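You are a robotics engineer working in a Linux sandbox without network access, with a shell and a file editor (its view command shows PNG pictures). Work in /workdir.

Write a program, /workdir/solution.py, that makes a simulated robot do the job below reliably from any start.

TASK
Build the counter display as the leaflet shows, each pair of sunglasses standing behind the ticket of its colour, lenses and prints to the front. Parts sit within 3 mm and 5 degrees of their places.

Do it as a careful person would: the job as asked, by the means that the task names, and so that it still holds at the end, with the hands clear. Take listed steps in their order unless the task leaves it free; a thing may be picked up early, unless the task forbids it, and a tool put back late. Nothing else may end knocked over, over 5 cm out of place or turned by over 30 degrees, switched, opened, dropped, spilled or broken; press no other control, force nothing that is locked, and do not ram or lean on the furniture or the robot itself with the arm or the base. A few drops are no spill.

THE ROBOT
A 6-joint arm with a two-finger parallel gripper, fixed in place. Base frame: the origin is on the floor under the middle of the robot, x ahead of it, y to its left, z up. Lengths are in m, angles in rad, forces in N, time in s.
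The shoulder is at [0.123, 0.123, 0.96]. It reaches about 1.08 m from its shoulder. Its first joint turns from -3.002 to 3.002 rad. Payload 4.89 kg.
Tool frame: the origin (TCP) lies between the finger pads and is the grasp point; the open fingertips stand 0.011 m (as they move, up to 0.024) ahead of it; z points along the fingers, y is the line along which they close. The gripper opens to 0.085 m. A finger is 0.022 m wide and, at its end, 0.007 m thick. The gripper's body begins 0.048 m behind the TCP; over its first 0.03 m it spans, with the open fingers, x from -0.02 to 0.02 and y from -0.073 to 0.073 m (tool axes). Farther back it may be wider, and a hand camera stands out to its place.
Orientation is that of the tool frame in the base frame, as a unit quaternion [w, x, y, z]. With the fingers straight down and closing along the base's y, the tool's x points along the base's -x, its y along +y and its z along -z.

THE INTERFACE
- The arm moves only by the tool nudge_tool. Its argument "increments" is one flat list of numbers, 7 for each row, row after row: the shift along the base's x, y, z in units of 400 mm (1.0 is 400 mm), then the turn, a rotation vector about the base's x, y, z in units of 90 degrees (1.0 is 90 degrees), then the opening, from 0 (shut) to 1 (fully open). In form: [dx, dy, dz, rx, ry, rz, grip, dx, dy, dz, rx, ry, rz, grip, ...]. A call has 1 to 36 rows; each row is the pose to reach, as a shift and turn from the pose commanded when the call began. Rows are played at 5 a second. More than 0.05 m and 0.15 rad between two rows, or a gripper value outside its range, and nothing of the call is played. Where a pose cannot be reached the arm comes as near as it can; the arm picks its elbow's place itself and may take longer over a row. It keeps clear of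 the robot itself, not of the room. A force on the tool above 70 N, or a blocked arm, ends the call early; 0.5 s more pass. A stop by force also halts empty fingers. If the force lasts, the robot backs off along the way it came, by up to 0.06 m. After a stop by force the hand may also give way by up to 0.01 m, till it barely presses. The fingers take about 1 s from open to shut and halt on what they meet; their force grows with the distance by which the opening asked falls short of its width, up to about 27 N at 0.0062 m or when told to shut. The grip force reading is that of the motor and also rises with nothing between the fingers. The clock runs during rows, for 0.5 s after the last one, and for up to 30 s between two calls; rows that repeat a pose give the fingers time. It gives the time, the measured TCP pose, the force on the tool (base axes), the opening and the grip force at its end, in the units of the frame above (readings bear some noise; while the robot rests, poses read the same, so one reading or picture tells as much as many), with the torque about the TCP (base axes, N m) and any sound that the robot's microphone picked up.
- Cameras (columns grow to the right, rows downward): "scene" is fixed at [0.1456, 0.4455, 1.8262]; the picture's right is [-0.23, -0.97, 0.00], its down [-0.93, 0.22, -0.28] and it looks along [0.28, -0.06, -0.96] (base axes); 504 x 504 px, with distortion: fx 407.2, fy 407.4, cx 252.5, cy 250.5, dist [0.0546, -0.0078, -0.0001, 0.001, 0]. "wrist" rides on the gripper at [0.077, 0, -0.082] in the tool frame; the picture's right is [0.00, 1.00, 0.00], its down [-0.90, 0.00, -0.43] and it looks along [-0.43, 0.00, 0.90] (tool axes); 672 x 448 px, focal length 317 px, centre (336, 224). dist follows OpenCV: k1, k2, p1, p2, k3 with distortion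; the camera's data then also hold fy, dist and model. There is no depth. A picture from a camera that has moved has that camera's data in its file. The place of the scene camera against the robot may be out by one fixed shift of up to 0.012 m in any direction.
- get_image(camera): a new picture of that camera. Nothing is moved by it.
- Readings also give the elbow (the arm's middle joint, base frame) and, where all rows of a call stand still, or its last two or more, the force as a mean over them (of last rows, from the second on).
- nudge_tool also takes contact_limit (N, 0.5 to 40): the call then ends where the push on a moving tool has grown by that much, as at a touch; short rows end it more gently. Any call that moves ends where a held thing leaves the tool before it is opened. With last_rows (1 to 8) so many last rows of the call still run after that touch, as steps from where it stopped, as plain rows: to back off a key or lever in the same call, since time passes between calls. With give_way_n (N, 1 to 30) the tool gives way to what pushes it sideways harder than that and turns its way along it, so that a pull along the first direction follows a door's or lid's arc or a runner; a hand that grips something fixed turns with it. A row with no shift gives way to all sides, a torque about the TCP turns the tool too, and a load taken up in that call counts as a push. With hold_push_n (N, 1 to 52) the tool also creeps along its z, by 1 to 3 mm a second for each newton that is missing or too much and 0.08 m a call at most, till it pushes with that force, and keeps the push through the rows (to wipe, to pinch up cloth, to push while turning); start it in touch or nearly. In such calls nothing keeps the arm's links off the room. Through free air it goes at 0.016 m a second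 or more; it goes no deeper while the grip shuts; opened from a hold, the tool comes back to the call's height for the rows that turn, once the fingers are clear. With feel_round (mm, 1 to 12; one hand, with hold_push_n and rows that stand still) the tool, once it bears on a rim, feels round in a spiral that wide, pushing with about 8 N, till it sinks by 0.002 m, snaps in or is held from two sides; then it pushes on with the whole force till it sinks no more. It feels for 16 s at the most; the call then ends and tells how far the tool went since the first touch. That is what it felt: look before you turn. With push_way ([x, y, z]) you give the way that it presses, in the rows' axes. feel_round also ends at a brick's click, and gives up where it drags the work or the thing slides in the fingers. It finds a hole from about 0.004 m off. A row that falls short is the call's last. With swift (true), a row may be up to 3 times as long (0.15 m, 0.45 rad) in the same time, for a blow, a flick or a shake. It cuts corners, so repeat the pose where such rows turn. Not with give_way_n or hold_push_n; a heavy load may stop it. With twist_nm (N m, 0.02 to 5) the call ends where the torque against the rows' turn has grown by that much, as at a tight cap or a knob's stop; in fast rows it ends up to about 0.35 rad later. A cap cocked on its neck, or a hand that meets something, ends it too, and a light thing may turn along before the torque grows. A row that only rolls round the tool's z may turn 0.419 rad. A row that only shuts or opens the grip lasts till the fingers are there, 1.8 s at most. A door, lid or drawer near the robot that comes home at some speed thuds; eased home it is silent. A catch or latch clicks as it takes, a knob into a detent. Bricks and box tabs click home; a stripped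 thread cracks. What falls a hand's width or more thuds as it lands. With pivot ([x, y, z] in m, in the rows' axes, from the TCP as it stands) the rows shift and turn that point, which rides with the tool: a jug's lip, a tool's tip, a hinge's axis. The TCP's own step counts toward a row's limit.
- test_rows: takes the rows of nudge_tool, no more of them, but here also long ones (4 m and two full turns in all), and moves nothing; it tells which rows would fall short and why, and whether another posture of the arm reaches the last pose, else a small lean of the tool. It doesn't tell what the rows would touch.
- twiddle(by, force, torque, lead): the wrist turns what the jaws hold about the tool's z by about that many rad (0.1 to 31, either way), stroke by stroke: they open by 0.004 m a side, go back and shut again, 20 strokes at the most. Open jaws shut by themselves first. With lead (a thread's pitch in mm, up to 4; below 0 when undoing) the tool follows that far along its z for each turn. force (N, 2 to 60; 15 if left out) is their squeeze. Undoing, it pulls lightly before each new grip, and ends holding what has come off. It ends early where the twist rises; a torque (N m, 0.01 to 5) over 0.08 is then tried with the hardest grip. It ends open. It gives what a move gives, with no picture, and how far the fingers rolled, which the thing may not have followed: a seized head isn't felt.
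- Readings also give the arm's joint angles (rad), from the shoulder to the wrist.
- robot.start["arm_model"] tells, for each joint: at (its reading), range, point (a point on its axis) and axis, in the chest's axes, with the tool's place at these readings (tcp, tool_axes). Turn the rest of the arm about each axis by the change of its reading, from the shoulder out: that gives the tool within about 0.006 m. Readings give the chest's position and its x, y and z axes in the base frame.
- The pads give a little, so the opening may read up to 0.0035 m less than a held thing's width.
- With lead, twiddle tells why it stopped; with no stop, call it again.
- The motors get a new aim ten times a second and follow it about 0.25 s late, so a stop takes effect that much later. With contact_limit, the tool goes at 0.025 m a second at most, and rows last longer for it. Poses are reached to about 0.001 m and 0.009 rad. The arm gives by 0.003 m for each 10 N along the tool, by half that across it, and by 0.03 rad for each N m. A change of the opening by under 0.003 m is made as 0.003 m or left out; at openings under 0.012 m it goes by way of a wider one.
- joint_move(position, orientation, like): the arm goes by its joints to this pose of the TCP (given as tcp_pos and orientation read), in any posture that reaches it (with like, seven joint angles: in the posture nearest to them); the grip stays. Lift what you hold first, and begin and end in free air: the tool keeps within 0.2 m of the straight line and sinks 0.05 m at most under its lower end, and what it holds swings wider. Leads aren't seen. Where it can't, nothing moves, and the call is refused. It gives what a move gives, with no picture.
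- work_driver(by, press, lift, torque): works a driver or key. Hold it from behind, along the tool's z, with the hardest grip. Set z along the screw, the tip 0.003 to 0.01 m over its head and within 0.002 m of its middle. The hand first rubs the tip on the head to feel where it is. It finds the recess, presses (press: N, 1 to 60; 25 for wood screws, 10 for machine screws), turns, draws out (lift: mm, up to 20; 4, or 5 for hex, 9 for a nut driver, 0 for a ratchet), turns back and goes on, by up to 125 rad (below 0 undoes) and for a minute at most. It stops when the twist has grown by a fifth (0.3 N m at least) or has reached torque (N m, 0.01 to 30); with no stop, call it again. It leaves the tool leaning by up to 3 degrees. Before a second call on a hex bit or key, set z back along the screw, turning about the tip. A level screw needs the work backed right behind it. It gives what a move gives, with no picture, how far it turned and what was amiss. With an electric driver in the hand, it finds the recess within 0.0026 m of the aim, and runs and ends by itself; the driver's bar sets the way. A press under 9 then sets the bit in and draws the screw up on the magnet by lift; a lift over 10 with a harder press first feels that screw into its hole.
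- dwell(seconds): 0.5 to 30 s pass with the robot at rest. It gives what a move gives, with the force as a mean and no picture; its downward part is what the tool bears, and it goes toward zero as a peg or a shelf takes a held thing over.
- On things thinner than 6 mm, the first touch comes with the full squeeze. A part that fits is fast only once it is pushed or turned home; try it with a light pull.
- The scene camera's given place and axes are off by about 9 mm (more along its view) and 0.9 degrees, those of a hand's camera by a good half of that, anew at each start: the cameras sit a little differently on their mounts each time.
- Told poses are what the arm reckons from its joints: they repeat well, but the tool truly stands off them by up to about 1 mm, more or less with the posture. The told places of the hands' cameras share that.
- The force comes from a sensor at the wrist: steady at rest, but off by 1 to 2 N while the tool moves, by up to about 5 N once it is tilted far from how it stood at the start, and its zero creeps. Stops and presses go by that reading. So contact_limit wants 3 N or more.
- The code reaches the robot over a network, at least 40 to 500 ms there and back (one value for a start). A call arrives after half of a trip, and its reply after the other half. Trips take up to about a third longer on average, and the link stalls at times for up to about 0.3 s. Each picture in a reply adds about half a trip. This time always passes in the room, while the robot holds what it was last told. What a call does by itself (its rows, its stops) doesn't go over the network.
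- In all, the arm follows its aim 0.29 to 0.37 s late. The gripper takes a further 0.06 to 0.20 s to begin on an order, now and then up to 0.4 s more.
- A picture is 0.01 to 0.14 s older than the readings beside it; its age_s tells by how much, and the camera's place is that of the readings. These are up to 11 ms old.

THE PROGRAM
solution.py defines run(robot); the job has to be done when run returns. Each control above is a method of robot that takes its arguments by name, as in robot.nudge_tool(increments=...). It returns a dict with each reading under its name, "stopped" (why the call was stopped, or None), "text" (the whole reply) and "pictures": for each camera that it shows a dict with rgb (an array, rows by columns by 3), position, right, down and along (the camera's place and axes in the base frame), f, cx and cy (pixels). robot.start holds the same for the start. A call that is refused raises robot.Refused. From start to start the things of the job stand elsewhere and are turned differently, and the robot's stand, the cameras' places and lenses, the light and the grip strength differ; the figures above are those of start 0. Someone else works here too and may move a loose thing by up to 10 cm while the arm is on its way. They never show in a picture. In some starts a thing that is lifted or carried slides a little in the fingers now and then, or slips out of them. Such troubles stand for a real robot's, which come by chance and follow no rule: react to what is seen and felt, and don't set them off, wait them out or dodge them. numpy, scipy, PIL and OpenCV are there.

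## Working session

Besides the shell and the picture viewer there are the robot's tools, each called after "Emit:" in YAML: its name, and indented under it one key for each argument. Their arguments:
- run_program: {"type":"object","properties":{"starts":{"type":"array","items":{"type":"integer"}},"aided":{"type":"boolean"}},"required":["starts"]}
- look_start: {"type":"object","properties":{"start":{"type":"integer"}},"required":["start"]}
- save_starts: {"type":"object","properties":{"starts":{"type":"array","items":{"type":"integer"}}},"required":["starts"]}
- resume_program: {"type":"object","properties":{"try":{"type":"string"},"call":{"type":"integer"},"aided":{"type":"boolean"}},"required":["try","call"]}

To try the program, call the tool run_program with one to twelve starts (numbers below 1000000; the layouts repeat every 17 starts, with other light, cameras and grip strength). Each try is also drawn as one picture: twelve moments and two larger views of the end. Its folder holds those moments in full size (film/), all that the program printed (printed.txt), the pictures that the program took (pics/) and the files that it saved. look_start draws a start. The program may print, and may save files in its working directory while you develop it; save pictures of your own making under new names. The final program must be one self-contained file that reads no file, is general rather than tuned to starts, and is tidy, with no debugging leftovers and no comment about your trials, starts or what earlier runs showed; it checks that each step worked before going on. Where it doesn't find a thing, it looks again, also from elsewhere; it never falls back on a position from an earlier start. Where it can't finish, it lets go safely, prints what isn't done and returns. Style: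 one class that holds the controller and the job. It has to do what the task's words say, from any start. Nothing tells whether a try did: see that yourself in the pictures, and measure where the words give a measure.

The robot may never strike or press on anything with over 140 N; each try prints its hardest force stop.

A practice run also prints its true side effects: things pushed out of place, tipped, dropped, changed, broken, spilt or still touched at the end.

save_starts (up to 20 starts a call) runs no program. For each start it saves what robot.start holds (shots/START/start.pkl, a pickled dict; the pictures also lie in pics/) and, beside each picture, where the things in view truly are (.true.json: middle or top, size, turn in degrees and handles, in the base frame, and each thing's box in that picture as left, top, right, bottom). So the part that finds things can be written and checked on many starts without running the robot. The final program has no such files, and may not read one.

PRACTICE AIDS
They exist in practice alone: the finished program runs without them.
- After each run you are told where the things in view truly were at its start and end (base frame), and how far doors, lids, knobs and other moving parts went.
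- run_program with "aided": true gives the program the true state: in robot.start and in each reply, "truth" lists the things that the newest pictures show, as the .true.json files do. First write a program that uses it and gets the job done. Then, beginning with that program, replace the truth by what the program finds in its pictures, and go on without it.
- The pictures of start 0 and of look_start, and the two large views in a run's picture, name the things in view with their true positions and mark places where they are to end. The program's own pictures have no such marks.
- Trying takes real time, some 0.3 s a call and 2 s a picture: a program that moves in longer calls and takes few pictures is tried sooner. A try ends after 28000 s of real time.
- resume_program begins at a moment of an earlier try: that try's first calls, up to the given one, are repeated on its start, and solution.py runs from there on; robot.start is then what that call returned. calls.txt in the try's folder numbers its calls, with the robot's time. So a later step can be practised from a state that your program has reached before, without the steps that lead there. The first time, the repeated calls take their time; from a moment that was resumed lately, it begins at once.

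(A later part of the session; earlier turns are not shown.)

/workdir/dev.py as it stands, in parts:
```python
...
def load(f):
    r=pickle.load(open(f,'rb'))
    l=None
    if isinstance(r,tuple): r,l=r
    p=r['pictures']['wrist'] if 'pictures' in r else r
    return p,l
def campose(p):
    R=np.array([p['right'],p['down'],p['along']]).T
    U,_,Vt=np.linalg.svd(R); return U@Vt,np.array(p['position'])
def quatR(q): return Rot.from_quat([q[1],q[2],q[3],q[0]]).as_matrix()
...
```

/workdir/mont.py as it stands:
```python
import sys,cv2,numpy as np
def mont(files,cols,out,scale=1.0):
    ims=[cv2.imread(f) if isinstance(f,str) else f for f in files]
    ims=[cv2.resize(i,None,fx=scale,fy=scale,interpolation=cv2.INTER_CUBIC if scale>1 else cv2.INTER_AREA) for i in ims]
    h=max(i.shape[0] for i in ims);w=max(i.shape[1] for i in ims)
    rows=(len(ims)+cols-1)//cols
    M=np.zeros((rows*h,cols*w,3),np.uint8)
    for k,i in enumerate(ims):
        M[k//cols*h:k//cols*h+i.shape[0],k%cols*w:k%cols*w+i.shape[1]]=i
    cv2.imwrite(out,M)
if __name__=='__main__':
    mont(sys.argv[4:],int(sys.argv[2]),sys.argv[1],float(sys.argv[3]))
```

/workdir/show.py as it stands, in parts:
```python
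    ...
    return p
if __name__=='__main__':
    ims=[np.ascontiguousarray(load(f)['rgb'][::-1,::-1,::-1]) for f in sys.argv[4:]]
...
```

View /workdir/v/a.png

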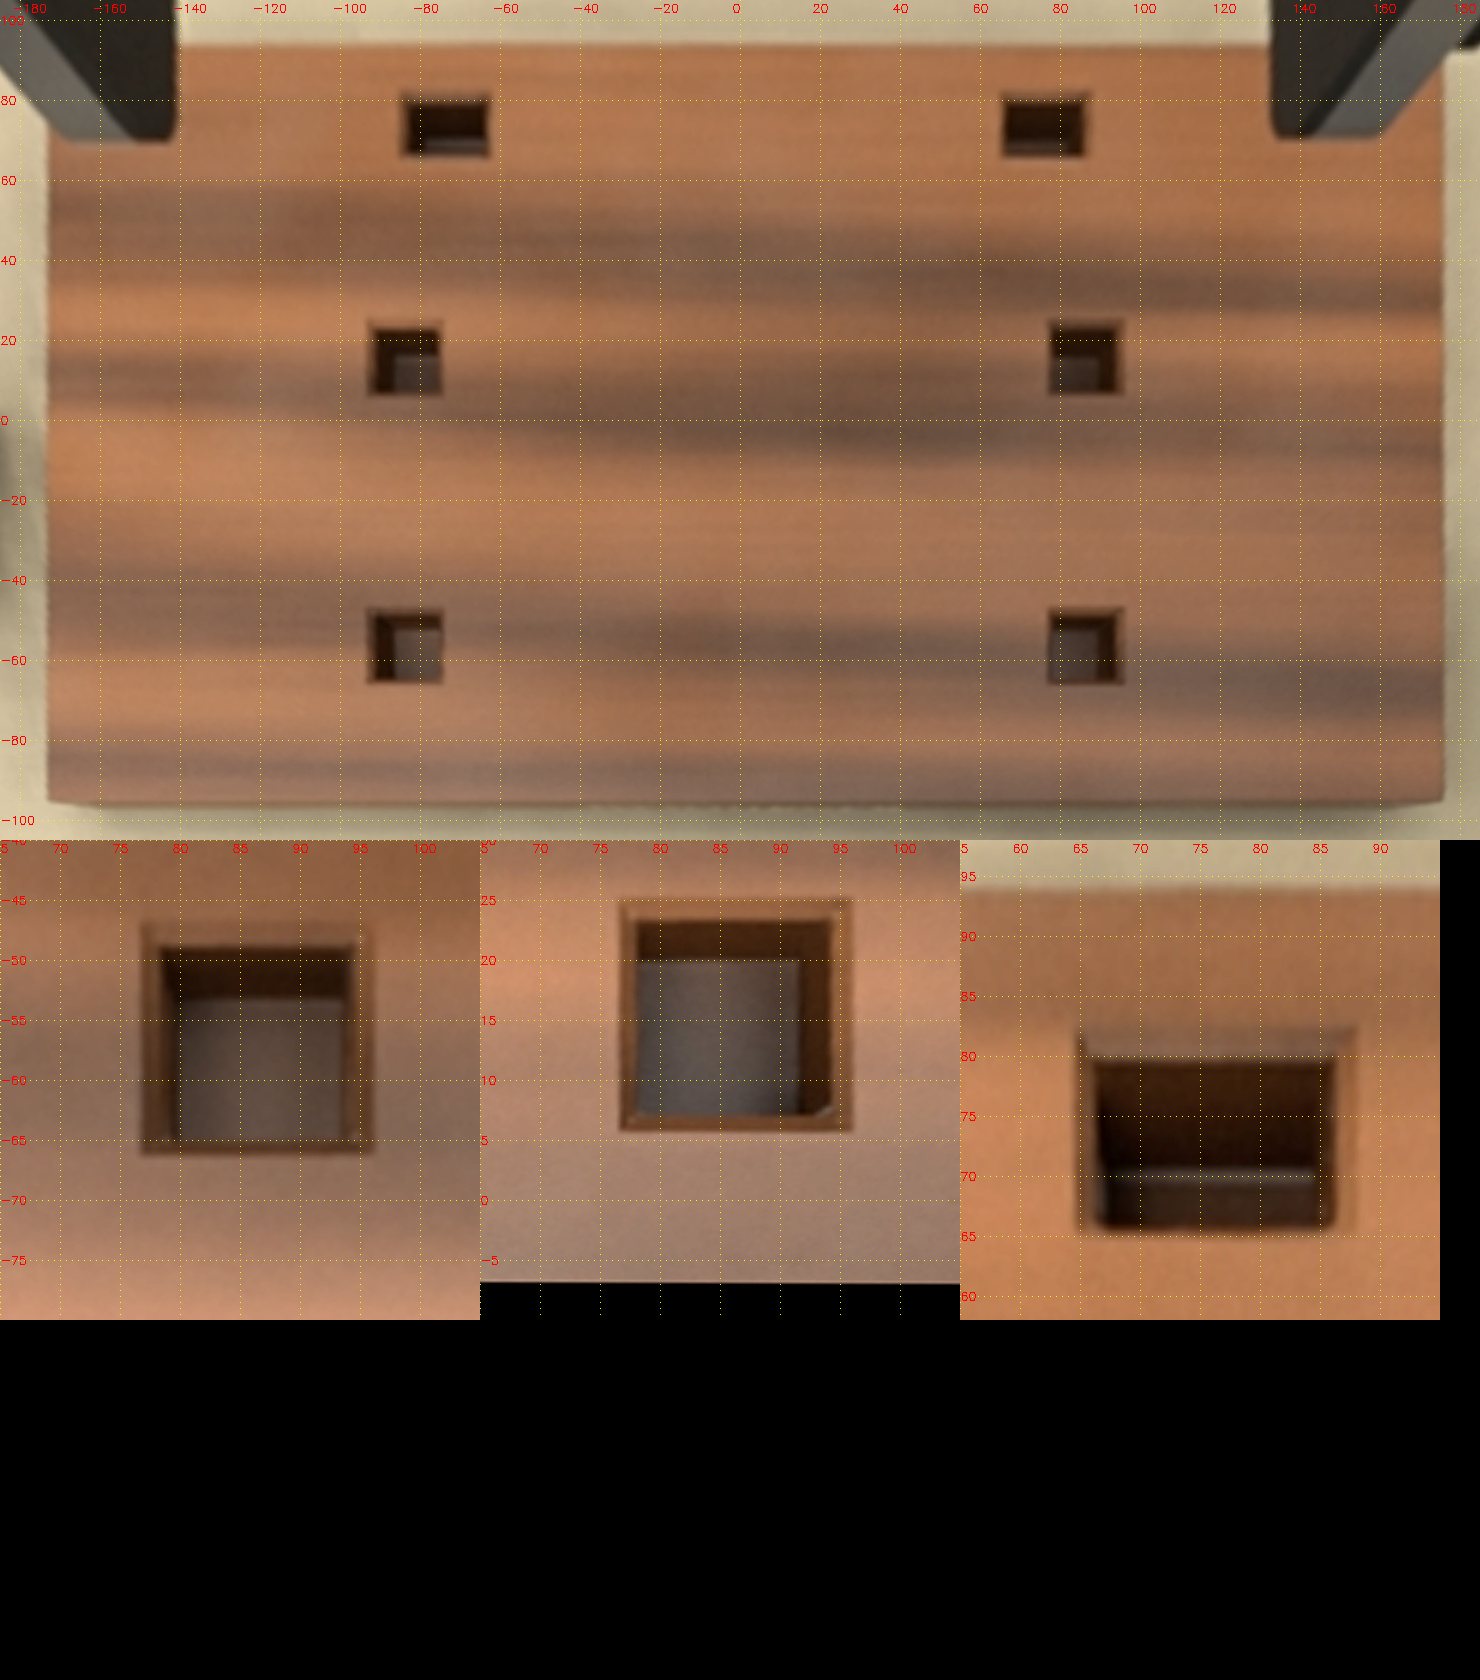

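```bash
cd /workdir; cat > core.py <<'E'
import numpy as np, cv2
from types import SimpleNamespace as NS
from scipy.spatial.transform import Rotation

def pose(x=0., y=0., z=0., yaw=0.):
    c, s = np.cos(yaw), np.sin(yaw)
    return np.array([[c, -s, 0, x], [s, c, 0, y], [0, 0, 1, z], [0, 0, 0, 1.]])
def twist(v):
    T = np.eye(4); T[:3, 3] = v[:3]; T[:3, :3] = Rotation.from_rotvec(v[3:6]).as_matrix(); return T
def inv(T):
    U = np.eye(4); U[:3, :3] = T[:3, :3].T; U[:3, 3] = -T[:3, :3].T @ T[:3, 3]; return U
def apply(T, P): return np.asarray(P, float) @ T[:3, :3].T + T[:3, 3]
def yaw_of(T): return np.arctan2(T[1, 0], T[0, 0])
MOUNT = np.eye(4); MOUNT[:3,:3]=Rotation.from_euler('ZXY',[90,-25.5,0],degrees=True).as_matrix(); MOUNT[:3,3]=[77,0,-81.7]
def box(x, y, z): return [[x[0], y[0], z[0]], [x[1], y[1], z[1]]]
def rect(w, d, z, x=0., y=0.):
    c = [(x - w / 2, y - d / 2, z), (x + w / 2, y - d / 2, z), (x + w / 2, y + d / 2, z), (x - w / 2, y + d / 2, z)]
    return [(c[i], c[(i + 1) % 4]) for i in range(4)]
def corners(w, d, z0, z1, x=0., y=0.):
    return [((x + a * w / 2, y + b * d / 2, z0), (x + a * w / 2, y + b * d / 2, z1)) for a in (-1, 1) for b in (-1, 1)]
def model(lines, boxes, step=2.0, counts=None):
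    P, D, I = [], [], []
    for k,(a, b) in enumerate(lines):
        a, b = np.array(a, float), np.array(b, float); L = np.linalg.norm(b - a)
        n = counts[k] if counts is not None else max(1, int(round(L / step))); m=min(1.2/L,0.2)
        P.append(a + (b - a) * (m+(1-2*m)*(np.arange(n)[:, None] + .5) / n)); D.append(np.tile((b - a) / L, (n, 1))); I.append(np.full(n,k))
    return NS(P=np.vstack(P), D=np.vstack(D), I=np.concatenate(I), boxes=np.array(boxes, float).reshape(-1, 2, 3))
def hidden(eye, P, boxes, margin=-0.25):
    if not len(boxes): return np.zeros(len(P), bool)
    d = P - eye; d = np.where(abs(d) < 1e-9, 1e-9, d)[:, None]
    a = (boxes[:, 0] - margin - eye) / d; b = (boxes[:, 1] + margin - eye) / d
    near, far = np.minimum(a, b).max(2), np.maximum(a, b).min(2)
    return ((near < far) & (near < 1) & (far > 0)).any(1)
def tip(gap): return 11 + np.sqrt(57.5 ** 2 - (gap / 2 - 5.5) ** 2) - 44
def finger_boxes(gap):
    h, t = gap / 2, tip(gap); out = []
    for a, b, w, z0, z1 in ((h, h + 7.5, 11, t - 38, t), (h+3, h + 14, 8, t - 38, t - 15), (h - 2, h + 31, 14, t - 60, t - 34),(0,73,20,-120,t-48)):
        out += [box((-w, w), (a, b), (z0, z1)), box((-w, w), (-b, -a), (z0, z1))]
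    return np.array(out, float)
def make_view(p, gap=85.):
    cam = np.eye(4); cam[:3, :3] = Rotation.from_matrix(np.array([p['right'], p['down'], p['along']]).T).as_matrix(); cam[:3, 3] = np.array(p['position']) * 1000
    rgb = p['rgb'].astype(np.float32)
    img = cv2.GaussianBlur(rgb, (0, 0), 0.6)
    return NS(tool=cam @ inv(MOUNT), rgb=rgb, img=img, f=p['f'], c=np.array([p['cx'], p['cy']]) - .5, gap=gap)
def pixels(v, C): return C[..., :2] / np.maximum(C[..., 2:], 1e-3) * v.f + v.c
def sample(img, uv):
    uv=uv.astype(np.float32); sh=uv.shape[:-1]; u=uv.reshape(-1,2); n=len(u)
    u=np.vstack([u,np.zeros((-n%256,2),np.float32)]).reshape(-1,256,2)
    o=cv2.remap(img,u,None,cv2.INTER_LINEAR,borderMode=cv2.BORDER_REPLICATE)
    return o.reshape(-1,*img.shape[2:])[:n].reshape(*sh,*img.shape[2:])
def visible(v, eye, m, T, margin=3):
    cam = v.tool @ eye; M = inv(cam) @ T
    C = apply(M, m.P); uv = pixels(v, C)
    t = pixels(v, apply(M, m.P + m.D)) - uv; L = np.linalg.norm(t, axis=1)
    h, w = v.img.shape[:2]
    ok = (C[:, 2] > 20) & (uv[:, 0] > 4) & (uv[:, 0] < w - 5) & (uv[:, 1] > 4) & (uv[:, 1] < h - 5) & (L*C[:,2]/v.f > 0.15)
    ok &= ~hidden(inv(M)[:3, 3], m.P, m.boxes)
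    ok &= ~hidden(eye[:3, 3], apply(inv(v.tool) @ T, m.P), finger_boxes(v.gap), margin)
    t = t[ok] / L[ok, None]
    return np.flatnonzero(ok), uv[ok], np.c_[-t[:, 1], t[:, 0]]
def edge_offsets(v, uv, n, reach):
    s = np.arange(-reach - 1, reach + 1.01, 0.5); t = np.c_[n[:, 1], -n[:, 0]]
    line = uv[:, None] + s[:, None] * n[:, None]
    prof = sum(sample(v.img, line + k * t[:, None]) for k in (-1.2, 0, 1.2)) / 3
    g = np.linalg.norm(prof[:, 2:] - prof[:, :-2], axis=2) / (prof[:, 1:-1].mean((1,2))[:,None] + 30)
    s = s[2:-2]; a, b, c = g[:, :-2], g[:, 1:-1], g[:, 2:]
    k = np.argmax(((b >= a) & (b > c)) * np.sqrt(b) * np.exp(-.5 * (s / (0.7*reach)) ** 2), axis=1); i = np.arange(len(k))
    a, b, c = a[i, k], b[i, k], c[i, k]
    peak = (b >= a) & (b > c)
    return s[k] + 0.25 * (a - c) / np.minimum(a - 2 * b + c, -1e-9) * peak, b * peak
def solve(fn, x, sigma, views, reaches=(4, 3, 2, 2, 1.5, 1.5)):
    """fn(x, k) -> (model, pose, eye) for view k"""
    x0 = np.array(x, float); x = x0.copy(); sigma = np.array(sigma, float)
    for reach in reaches:
        data = []
        for k, v in enumerate(views):
            m, T, eye = fn(x, k)
            idx, uv, n = visible(v, eye, m, T)
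            if len(idx)==0: continue
            off, g = edge_offsets(v, uv, n, reach)
            data.append((k, idx, uv + off[:, None] * n, n, np.clip((g - 0.02) / 0.08, 0, 1)))
        def res(x):
            out = []
            for k, idx, q, n, w in data:
                m, T, eye = fn(x, k)
                out.append(((pixels(views[k], apply(inv(views[k].tool @ eye) @ T, m.P[idx])) - q) * n).sum(1))
            return np.concatenate(out)
        w0 = np.concatenate([d[4] for d in data]); r = res(x)
        J = np.array([(res(x + e * 1e-3) - r) / 1e-3 for e in np.diag(sigma)]).T
        u = np.zeros(len(x)); u0 = (x - x0) / sigma
        for _ in range(4):
            w = w0 / (1 + ((r + J @ u) / (0.3 * reach)) ** 2) ** 2
            H = (J.T * w) @ J + np.eye(len(x))
            u = -np.linalg.solve(H, J.T @ (w * r) + u0)
        x = x + u * sigma; r = r + J @ u
    return NS(x=x, r=r, w=w0, data=data, good=np.mean((abs(r) < 0.7) & (w0 > 0.2)), sd=np.sqrt(np.diag(np.linalg.inv(H))) * sigma, rms=np.sqrt((w*r*r).sum()/w.sum()))
def overlay(v, eye, items, s=3, pad=25):
    im = cv2.resize(np.clip(v.rgb[..., ::-1],0,255).astype(np.uint8), None, fx=s, fy=s, interpolation=cv2.INTER_CUBIC); U=[]
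    for m, T in items:
        idx, uv, n = visible(v, eye, m, T); U.append(uv)
        for p in uv: cv2.circle(im, tuple(np.round(((p + .5) * s - .5)*16).astype(int)), 12, (0, 0, 255), -1, cv2.LINE_AA, 4)
    U=np.vstack(U)
    if len(U) and pad is not None:
        a = np.maximum(U.min(0) - pad, 0).astype(int) * s; b = (U.max(0) + pad).astype(int) * s
        im = im[a[1]:b[1], a[0]:b[0]]
    return np.ascontiguousarray(im[::-1, ::-1])
E
cat > m1.py <<'E'
from core import *
from dev import load,glob
from mont import mont
he=np.load('he1.npy'); eye0=MOUNT@twist(np.r_[he[:3]*1000,he[3:]])
def base(d,counts=None):
    L=rect(350,190,22)
    for s in(-1,1):
        L+=rect(16.6,16.6,20.8,s*d[0],d[1])+rect(16.6,16.6,20.8,s*d[0],d[2])+rect(20.6,14.6,20.8,s*d[3],d[4])
    return model(L,[box((-175,175),(-95,95),(0,20))],3)
names=[f'runs/004_start1/{n}.pkl' for n in 'c0 c1 c2 c3 c4 c5 c6 h0 h1 hd1 hd0'.split()]+[f'runs/003_start1/{n}.pkl' for n in 'a0 a6 a9 a11'.split()]
raw=[load(f) for f in names]
for variant in(0,1):
    V=[make_view(p) for p,l in raw]
    if variant:
        for v,(p,l) in zip(V,raw): v.tool[:3,3]=np.array(l['tcp_pos'])*1000
    cache={}
    def fn(x,k):
        key=tuple(x[10:])
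        if key not in cache: cache[key]=base(x[10:])
        return cache[key],pose(*x[:4]),eye0@twist(x[4:10])
    f=solve(fn,[660.5,540.5,740,np.radians(-48),0,0,0,0,0,0,85,-56,16,75,74.5],[5,5,5,.05,5,5,5,.01,.01,.01,1,1,1,1,1],V)
    print(f.x.round(3),np.degrees(f.x[3]),f.good,f.rms)
    m,T,eye=fn(f.x,0); print((inv(MOUNT)@eye)[:3,3])
    if not variant: np.save('eye1.npy',eye); np.save('base1.npy',T)
    for n,v in zip(names,V):
        g=solve(lambda x,k:(m,T@twist(x),eye),np.zeros(6),[3,3,3,1e-5,1e-5,.02],[v]); print(n[-8:],g.x[:3].round(2),np.degrees(g.x[5]).round(2),round(g.good,2),round(g.rms,2))
E
python3 m1.py
```

```text
[ 6.60474e+02  5.40656e+02  7.39696e+02 -8.38000e-01  3.00000e-03
 -2.19000e-01 -1.77000e-01 -1.00000e-03 -0.00000e+00 -0.00000e+00
  8.50110e+01 -5.62320e+01  1.58760e+01  7.50990e+01  7.39580e+01] -47.994824853271574 0.8498280473824991 0.2070295592346744
[-2.16743613  2.92223894 13.8073776 ]
1/c0.pkl [ 0.02  0.48 -0.16] 0.08 0.93 0.19
1/c1.pkl [-0.12  0.15  0.03] -0.02 0.92 0.12
1/c2.pkl [ 0.15 -0.02  0.04] 0.02 0.87 0.2
1/c3.pkl [ 0.11 -0.08 -0.14] 0.14 0.79 0.2
1/c4.pkl [-0.04  0.11 -0.35] -0.05 0.81 0.19
1/c5.pkl [ 0.35 -0.05  0.15] -0.01 0.9 0.16
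1/c6.pkl [-0.3  -0.06 -0.09] 0.03 0.91 0.15
1/h0.pkl [-0.67 -0.34  1.1 ] 0.04 0.89 0.19
1/h1.pkl [ 0.03 -0.05 -0.13] -0.03 0.94 0.18
/hd1.pkl [-0.03  0.13 -0.17] 0.03 0.92 0.11
/hd0.pkl [-0.28 -0.09  0.1 ] -0.04 0.86 0.19
1/a0.pkl [-0.12  0.29 -0.47] 0.04 0.97 0.17
1/a6.pkl [0.09 0.12 0.03] -0.01 0.9 0.18
1/a9.pkl [ 0.59 -0.11  0.12] -0.05 0.95 0.14
/a11.pkl [ 0.14 -0.65  1.32] -0.13 0.98 0.12
[ 6.60418e+02  5.41207e+02  7.39039e+02 -8.38000e-01  2.21000e-01
 -6.49000e-01  3.13000e-01 -1.00000e-03 -0.00000e+00  0.00000e+00
  8.49650e+01 -5.63970e+01  1.58040e+01  7.51190e+01  7.39500e+01] -48.02300837934968 0.849828701941378 0.20094067310633282
[-1.94389103  2.4917899  14.2936679 ]
1/c0.pkl [0.11 0.14 0.11] 0.08 0.94 0.19
1/c1.pkl [-0.04  0.12  0.01] -0.03 0.92 0.12
1/c2.pkl [ 0.13 -0.   -0.13] 0.02 0.88 0.2
1/c3.pkl [ 0.14 -0.22  0.03] 0.13 0.78 0.2
1/c4.pkl [ 0.03 -0.03  0.09] -0.05 0.81 0.19
1/c5.pkl [ 0.27 -0.1   0.23] -0.02 0.89 0.16
1/c6.pkl [-0.4   0.01 -0.15] 0.03 0.92 0.15
1/h0.pkl [ 0.05 -0.76  0.23] 0.04 0.84 0.19
1/h1.pkl [-0.02 -0.1   0.01] -0.03 0.94 0.18
/hd1.pkl [-0.4   0.43  0.26] 0.03 0.92 0.12
/hd0.pkl [-0.3  -0.07  0.01] -0.06 0.85 0.19
1/a0.pkl [-0.23  0.23 -0.13] 0.04 0.97 0.17
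1/a6.pkl [-0.   -0.02 -0.07] -0.01 0.9 0.17
1/a9.pkl [ 0.39 -0.37  0.51] -0.05 0.94 0.15
/a11.pkl [ 0.26 -0.8   1.38] -0.12 0.95 0.12
```

```bash
cd /workdir; cat >> dev.py <<'E'
import core
def V(n,d='runs/004_start1'): return core.make_view(load(f'{d}/{n}.pkl')[0])
def orth(v,eye,T,plane,c,xr,yr,s=5,grid=10):
    xs=np.arange(xr[0],xr[1],1/s);ys=np.arange(yr[1],yr[0],-1/s)
    X,Y=np.meshgrid(xs,ys);Z=np.full_like(X,c)
    P=np.stack({'z':(X,Y,Z),'y':(X,Z,Y),'x':(Z,X,Y)}[plane],-1)
    uv=core.pixels(v,core.apply(core.inv(v.tool@eye)@T,P)).astype(np.float32)
    im=cv2.remap(np.ascontiguousarray(v.rgb[...,::-1]),uv[...,0],uv[...,1],cv2.INTER_CUBIC)
    im=np.clip(im*220/max(np.percentile(im,99),1),0,255).astype(np.uint8)
    for x in range(int(np.ceil(xr[0]/grid))*grid,int(xr[1]),grid):
        u=int(round((x-xr[0])*s)); im[::6,u]=(0,0,255); cv2.putText(im,str(x),(u-8,12),0,0.4,(255,0,0))
    for y in range(int(np.floor(yr[1]/grid))*grid,int(yr[0]),-grid):
        v_=int(round((yr[1]-y)*s)); im[v_,::6]=(0,0,255); cv2.putText(im,str(y),(0,v_+4),0,0.4,(255,0,0))
    return im
def stack(rows,out):
    R=[]
    for r in rows:
        h=max(i.shape[0] for i in r); R.append(np.hstack([np.pad(i,((0,h-i.shape[0]),(0,3),(0,0))) for i in r]))
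    w=max(r.shape[1] for r in R); cv2.imwrite(out,np.vstack([np.pad(r,((0,3),(0,w-r.shape[1]),(0,0))) for r in R]))
def tri(obs,eye):
    A=np.zeros((3,3));b=np.zeros(3)
    for v,(x,y) in obs:   # pixel in the picture turned by 180 degrees
        cam=v.tool@eye;d=cam[:3,:3]@np.r_[(np.array([671-x,447-y])-v.c)/v.f,1];d/=np.linalg.norm(d);M=np.eye(3)-np.outer(d,d);A+=M;b+=M@cam[:3,3]
    return np.linalg.solve(A,b)
E
cat > m2.py <<'E'
from dev import *
from core import pose,solve,model,rect,corners,box,apply,inv
eye=np.load('eye1.npy');B=np.load('base1.npy')
m=model(rect(162,51,22),[box((-81,81),(-25.5,25.5),(0,22))])
f=solve(lambda x,k:(m,pose(*x),eye),[462.4,747,739.7,np.radians(-55)],[3,3,2,.03],[V('k0'),V('k1'),V('k2')]);print(f.x,f.good,f.rms);K=pose(*f.x);np.save('K1.npy',K)
print('header',[apply(inv(B),tri(o,eye)).round(1) for o in([(V('hd0'),(1812-1344,236)),(V('hd1'),(283,630-448))],[(V('hd0'),(1832-1344,268)),(V('hd1'),(326,628-448))],[(V('hd0'),(1375-1344,295)),(V('t0'),(1453-1344,622-448))],[(V('hd0'),(1416-1344,343)),(V('t0'),(1471-1344,669-448))])])
print('ticket rack',[apply(inv(B),tri(o,eye)).round(1) for o in([(V('t0'),(1423-1344,747-448)),(V('t1'),(75,1167-896))],[(V('t0'),(1961-1344,744-448)),(V('t1'),(621,1164-896))],[(V('t0'),(1932-1344,701-448)),(V('t1'),(607,1097-896))])])
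print('stand',[apply(inv(B),tri(o,eye)).round(1) for o in([(V('m0'),(988-672,343)),(V('m1'),(1664-1344,362))],[(V('m0'),(1186-672,347)),(V('m1'),(1668-1344,192))],[(V('m2'),(353,865-448)),(V('m1'),(1588-1344,362))],[(V('m0'),(1000-672,188)),(V('m2'),(343,765-448))],[(V('m0'),(1192-672,188)),(V('m2'),(80,766-448))])])
print('rack',[apply(inv(B),tri(o,eye)).round(1) for o in([(V('u1'),(1861-1344,787-448)),(V('u2'),(485,1210-896))],[(V('u1'),(1842-1344,751-448)),(V('u2'),(463,1144-896))],[(V('u1'),(1550-1344,813-448)),(V('u2'),(2,1249-896))],[(V('u0'),(1088-672,667-448)),(V('u1'),(1611-1344,651-448))])])
stack([[orth(V('k0'),eye,K,'z',22,(-90,90),(-32,32),7)],[orth(V('k1'),eye,K,'y',-25.5,(-90,90),(-5,45),7)],[orth(V('k2'),eye,K,'z',22,(-90,90),(-32,32),7)]],'v/a.png')
E
python3 m2.py
```

```text
[462.43735809 746.94850232 739.98096938  -0.96389922] 0.9566724436741768 0.2083863392132768
header [array([  97.9, -147.3,   34.8]), array([  97.3, -173.3,   37.6]), array([ -93.6, -186.5,   37.4]), array([ -95.5, -185.4,    2. ])]
ticket rack [array([ -50.9, -264.2,   11.7]), array([ 184.5, -223. ,   11.7]), array([ 183.2, -192.7,   11.9])]
stand [array([-431.5, -256.5,   25.6]), array([-434.2,  -97.5,   23. ]), array([-486.4, -257.2,   22.8]), array([-466.9, -247. ,  143. ]), array([-469.2, -107.5,  143.3])]
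rack [array([ 460.1, -231.6,   19.5]), array([ 507.9, -229.5,   20.4]), array([426.6,  61.7,  21.6]), array([459.2,  -7.1, 170.8])]
```

View /workdir/v/a.png

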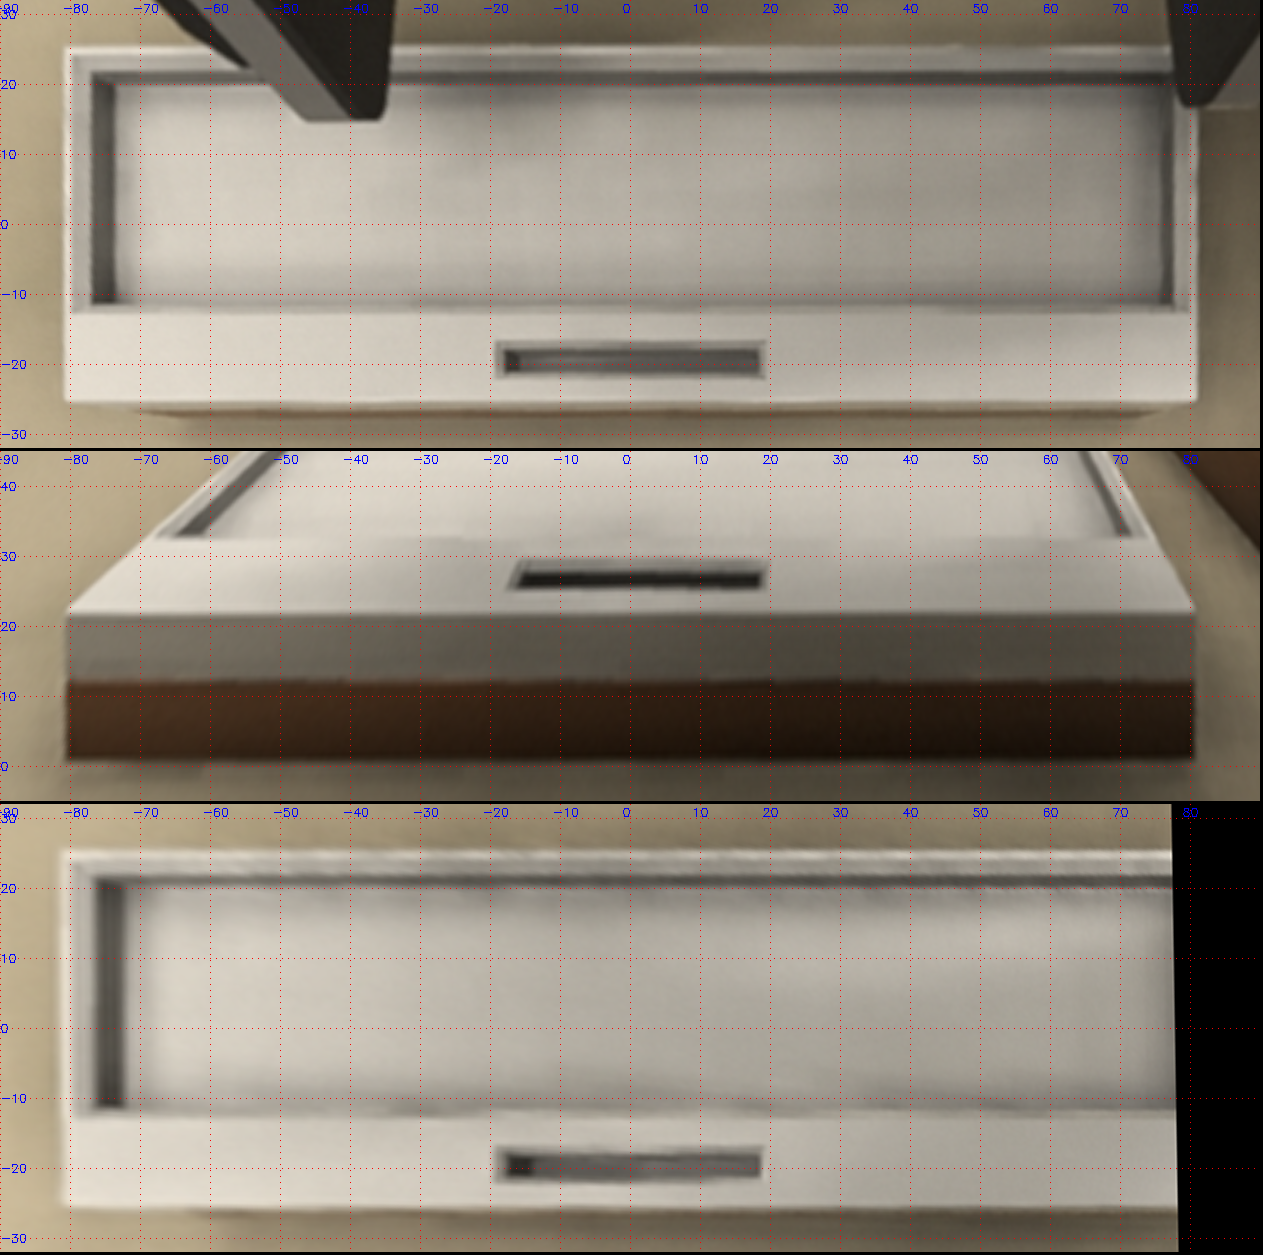

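```bash
cd /workdir; cat > m3.py <<'E'
from dev import *
from core import pose,solve,model,rect,corners,box,apply,inv,overlay
np.set_printoptions(suppress=True,precision=2)
eye=np.load('eye1.npy');B=np.load('base1.npy')
def pfit(make,x0,sig,views,reaches=(6,5,4,3,2,2,1.5)):
    L,bx=make(np.array(x0[4:],float));cnt=[max(1,int(np.linalg.norm(np.subtract(a,b))/2)) for a,b in L];cache={}
    def fn(x,k):
        key=tuple(x[4:])
        if key not in cache: cache[key]=model(*make(x[4:]),counts=cnt)
        return cache[key],B@pose(x[0],x[1],x[2],np.radians(x[3])),eye
    f=solve(fn,x0,sig,views,reaches);print(f.x,round(f.good,2),round(f.rms,2));return fn(f.x,0)[:2]
def cub(d): return rect(d[0],d[1],d[2])+corners(d[0],d[1],0,d[2]),[box((-d[0]/2,d[0]/2),(-d[1]/2,d[1]/2),(0,d[2]))]
if __name__=='__main__':
    print('header');H=pfit(cub,[0,-167,0,4,194,26,36],[5,5,.3,3,5,3,3],[V(n) for n in('hd0','hd1','hd2','t0','t1')]+[V('a7','runs/003_start1')])
    print('ticketrack');TR=pfit(cub,[65,-228,0,10,240,30,12],[5,5,.3,3,5,3,3],[V(n) for n in('hd1','hd2','t0','t1')]+[V('a7','runs/003_start1')])
    print('stand');S=pfit(cub,[-460,-177,0,91,160,54,24],[5,5,.3,3,5,3,3],[V(n) for n in('m0','m1','m2')]+[V('a8','runs/003_start1'),V('a10','runs/003_start1')])
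    print('rack');R=pfit(cub,[468,-82,0,96,300,48,20],[5,5,.3,3,5,3,3],[V(n) for n in('u0','u1','u2','u3','p0')]+[V('a11','runs/003_start1'),V('a13','runs/003_start1')])
    pickle.dump((H[1],TR[1],S[1],R[1]),open('poses1.pkl','wb'))
    stack([[orth(V('t0'),eye,TR[1],'y',-1.5,(-125,5),(-5,40),6),orth(V('t1'),eye,TR[1],'z',29,(-60,60),(-20,20),6)],[orth(V('m0'),eye,S[1],'y',-1.5,(-90,90),(0,160),3),orth(V('u1'),eye,R[1],'y',10,(-150,150),(0,190),3)],[orth(V('u0'),eye,R[1],'z',170,(55,145),(-20,20),8,5),orth(V('u2'),eye,R[1],'z',102,(-45,45),(-20,20),8,5)],[orth(V('u3'),eye,R[1],'z',20,(-150,-60),(-26,26),8,5),orth(V('u2'),eye,R[1],'y',8,(-45,45),(70,110),8,5)]],'v/a.png')
E
python3 m3.py
```

```text
header
[   0.09 -166.     -0.      3.75  195.64   25.91   35.98] 0.85 0.2
ticketrack
[  63.74 -228.39   -0.      9.83  240.35   31.85   11.99] 0.85 0.22
stand
[-459.11 -177.25   -0.01   90.57  160.52   50.93   23.15] 0.69 0.21
rack
[468.74 -81.65  -0.    96.35 299.74  50.08  19.99] 0.83 0.18
```

View /workdir/v/a.png

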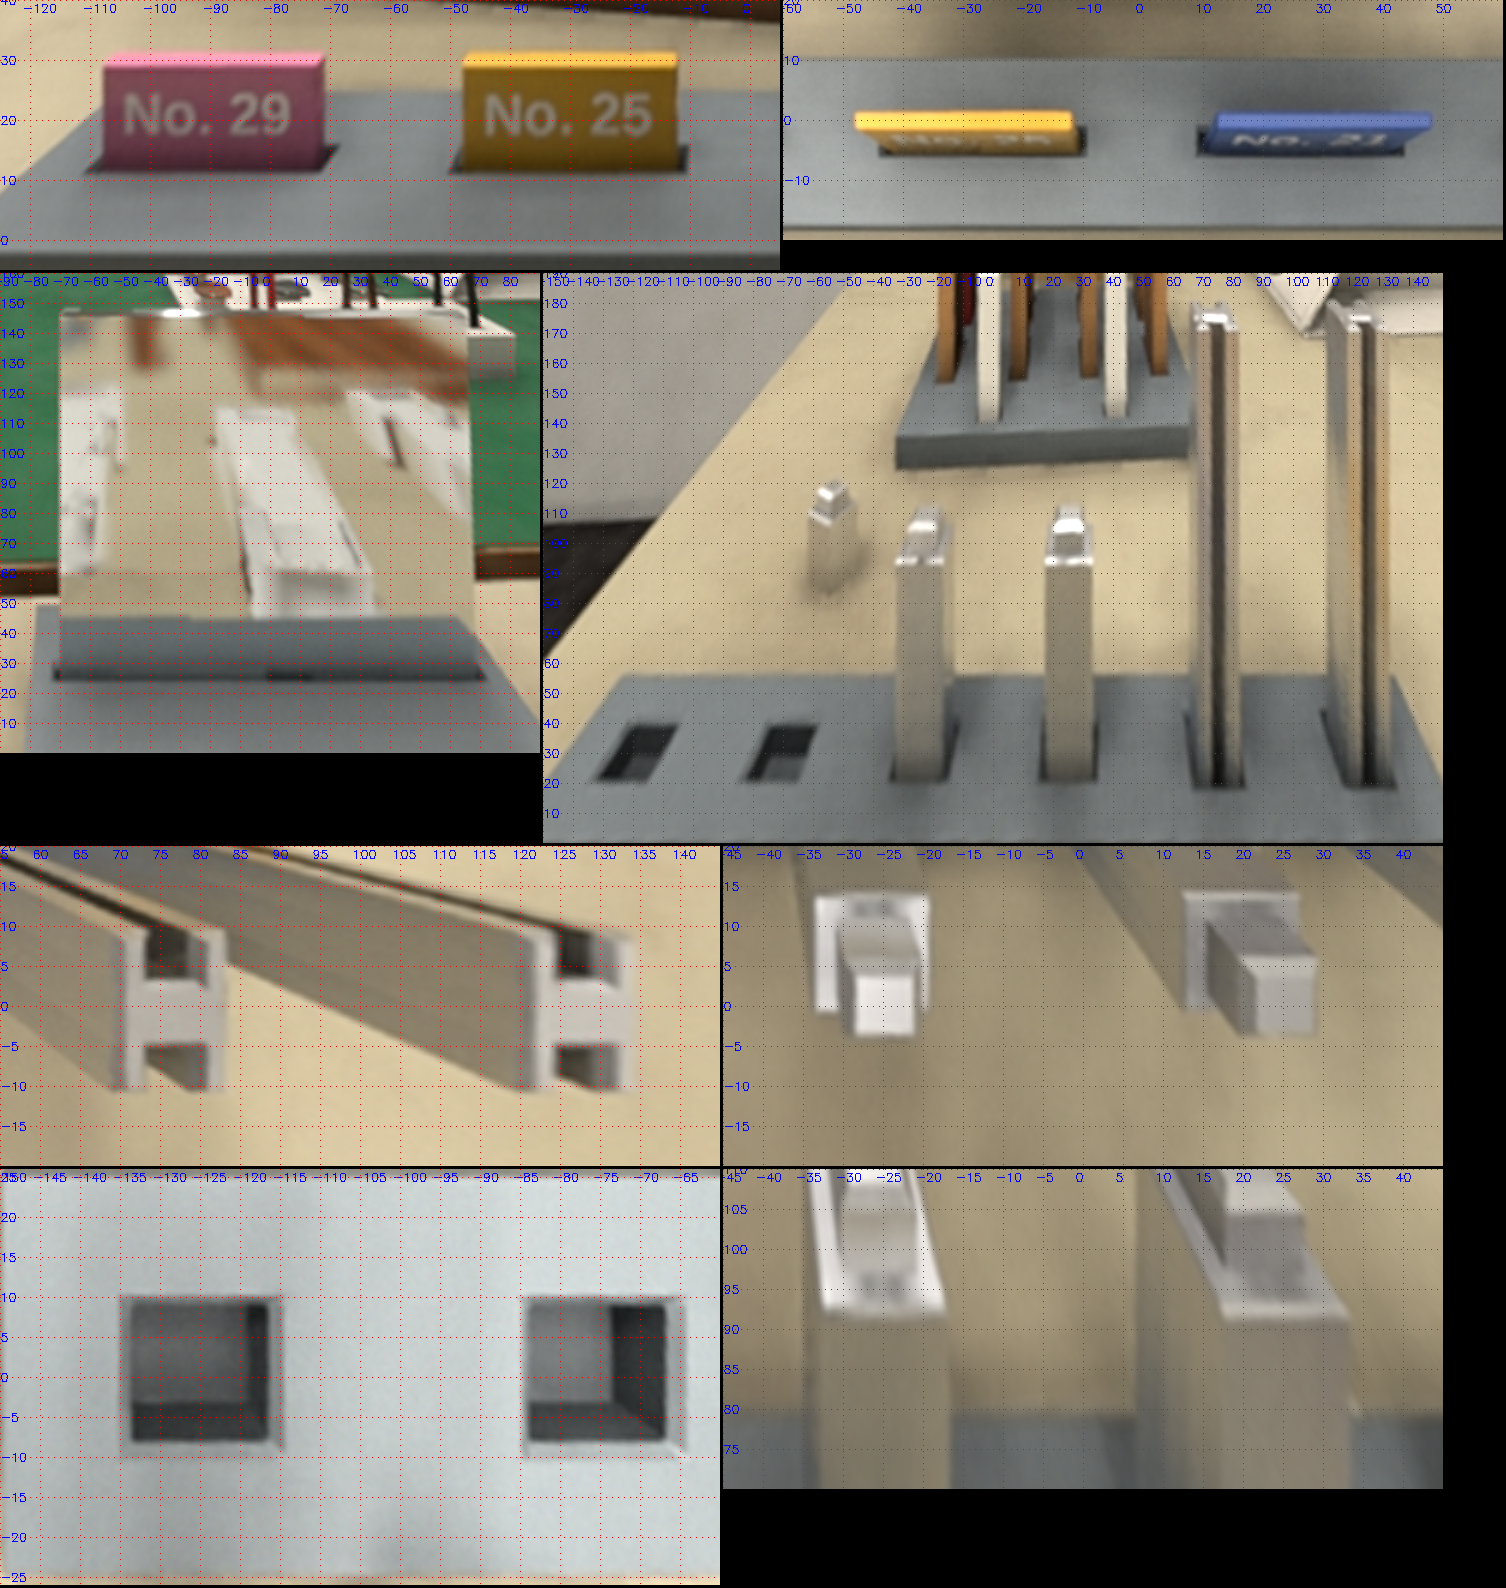

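```bash
cd /workdir; cat > m4.py <<'E'
import pickle,json,numpy as np
np.set_printoptions(suppress=True,precision=3,linewidth=200)
d=pickle.load(open('shots/0/start.pkl','rb'));m=d['arm_model']
q=m['at'][0];er=np.array([np.cos(q),np.sin(q),0]);et=np.array([-np.sin(q),np.cos(q),0])
for p in m['point']+[m['tcp']]:
    p=np.array(p)-[0.06,0,0];print((1000*np.array([p@er,p@et,p[2]])).round(1))
for s in range(17):
    t=json.load(open(f'shots/{s}/pics/000_scene.true.json'))['things']
    d=pickle.load(open(f'shots/{s}/start.pkl','rb'));o=np.array(d['arm_model']['point'][0][:2])
    out=[]
    for x in t:
        p=np.array(x['centre'][:2])-o;r=np.linalg.norm(p);a=(x['yaw']-np.degrees(np.arctan2(p[1],p[0]))+90)%180-90
        if r>0.87: out.append(f"{x['name'].replace('display ','').replace('sunglasses','gl')} {r*1000:.0f}/{a:.0f}")
    tp=[x for x in t if x['name']=='tall post'];up=''
    if len(tp)==2:
        a,b=sorted([np.array(x['centre'][:2]) for x in tp],key=np.linalg.norm);up=np.linalg.norm(b+2*(b-a)-o).round(3)
    print(s,o,len(t),'upright',up,out)
E
python3 m4.py; grep -n "out of reach" runs/004_start1/printed.txt | cut -c1-90
```

```text
[0. 0. 0.]
[ -0. 138.   0.]
[ -0. 138.   0.]
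[-120.1    7.   407.7]
[260.3   7.  313.2]
[260.3 134.  313.2]
[360.6 134.  213.3]
[360.7 133.9  71.3]
0 [0.06 0.  ] 16 upright 0.868 ['short post 954/36', 'cradle 936/-7']
1 [0.06 0.  ] 16 upright 0.965 ['yellow gl 947/-36', 'tall post 884/-52', 'cradle 1018/82']
2 [0.06 0.  ] 16 upright 0.897 ['yellow gl 915/-84', 'cradle 1014/-34']
3 [0.06 0.  ] 16 upright 0.881 ['short post 1008/-53', 'cradle 954/-33']
4 [0.06 0.  ] 16 upright 0.982 ['short post 958/-32', 'yellow gl 878/-70', 'tall post 879/-40', 'tall post 912/-42', 'cradle 914/-33']
5 [0.06 0.  ] 16 upright 0.885 ['yellow gl 897/72', 'cradle 943/-10']
6 [0.06 0.  ] 16 upright 0.908 ['cradle 995/-42']
7 [0.06 0.  ] 16 upright 0.943 ['yellow gl 887/85', 'cradle 956/-5']
8 [0.06 0.  ] 16 upright 0.948 ['yellow gl 887/-71', 'cradle 953/4']
9 [0.06 0.  ] 16 upright 0.877 ['short post 936/43', 'short post 974/84', 'cradle 884/31']
10 [0.06 0.  ] 16 upright 0.815 ['short post 883/37', 'yellow gl 887/80', 'cradle 944/64']
11 [0.06 0.  ] 16 upright 0.88 ['short post 978/74', 'cradle 975/47']
12 [0.06 0.  ] 16 upright 0.78 ['cradle 871/39']
13 [0.06 0.  ] 16 upright 0.839 ['cradle 953/-57']
14 [0.06 0.  ] 16 upright 0.844 ['yellow gl 877/77']
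15 [0.06 0.  ] 16 upright 0.808 ['cradle 1008/-28']
16 [0.06 0.  ] 16 upright 0.987 ['short post 972/-53', 'yellow gl 928/-79', 'tall post 901/-58', 'cradle 874/61']
4:11.0 [1.00e-01 5.40e+00 2.07e+02] err [-20.1 -18.3  -8.1] [0.4, -0.3, -0.5] [0.02, 0.08,
27:74.9 [-260.8    0.4  191.5] err [-17.8 -41.6  -8.5] [1.0, 0.2, 0.1] [-0.02, 0.13, -0.01
43:114.9 [424.4  -7.8 291.5] err [-62.5 -15.1  -8.5] [0.7, 0.1, 0.9] [-0.03, 0.09, 0.01] 0
```

```bash
cd /workdir; cat > m5.py <<'E'
from dev import *
from core import *
np.set_printoptions(suppress=True,precision=2)
eye=np.load('eye1.npy');B=np.load('base1.npy')
v=V('a5','runs/003_start1')
c=np.array([[313,1643],[745,1619],[754,1845],[322,1878]],float);c=(c-[0,986]+.5)/2.2-.5;c=np.array([671,447])-c
s=3;H=cv2.getPerspectiveTransform(c.astype(np.float32),np.float32([[0,0],[350*s,0],[350*s,190*s],[0,190*s]])+30)
im=cv2.warpPerspective(np.clip(v.rgb[...,::-1]*1.5,0,255).astype(np.uint8),H,(350*s+60,190*s+60),flags=cv2.INTER_CUBIC)
for y in range(-90,100,10):
    r=30+(95-y)*s;im[r,::6]=(0,0,255);cv2.putText(im,str(y),(0,r+4),0,.4,(255,0,0))
G=pose(677.3,159,739.7,np.radians(-47))
a=V('a4','runs/003_start1');b=V('a1','runs/003_start1');d=V('a3','runs/003_start1')
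P=[apply(inv(B),tri([(v,(np.array(p)-[0,986]+.5)/2.2-.5),(a,(np.array(q)+.5)/2.2-.5)],eye)) for p,q in zip([[313,1643],[745,1619],[754,1845],[322,1878]],[[1003,655],[1412,630],[1422,858],[1014,891]])];print(np.array(P))
print(np.array([apply(inv(B),tri([(b,(np.array(p)-[874,0]+.5)/1.3-.5),(e,(np.array(q)-o+.5)/k-.5)],eye)) for p,e,q,o,k in [([1474,131],d,[1374,750],[874,582],1.3),([956,146],V('a2','runs/003_start1'),[104,767],[0,582],1.3),([1478,468],v,[906,1869],[0,986],2.2),([998,508],V('a9','runs/003_start1'),[1451,822],[941,627],1.4)]]))
stack([[im],[orth(V('s0'),eye,G,'y',-10,(-80,80),(-5,55),5),orth(V('s2'),eye,G,'z',38,(-80,80),(-25,25),5)],[orth(V('s1'),eye,G,'z',42,(-80,80),(-25,25),5),orth(V('a11','runs/003_start1'),eye,G,'z',40,(-80,80),(-25,25),5)]],'v/a.png')
E
python3 m5.py
```

```text
[[-23.78 205.68  74.65]
 [101.77 215.99  74.64]
 [104.25 182.    15.6 ]
 [-21.03 171.6   15.98]]
[[ 137.85  323.56  266.77]
 [-286.63  304.1   263.39]
 [ 150.28  179.11    7.87]
 [-267.36  146.06    5.92]]
```

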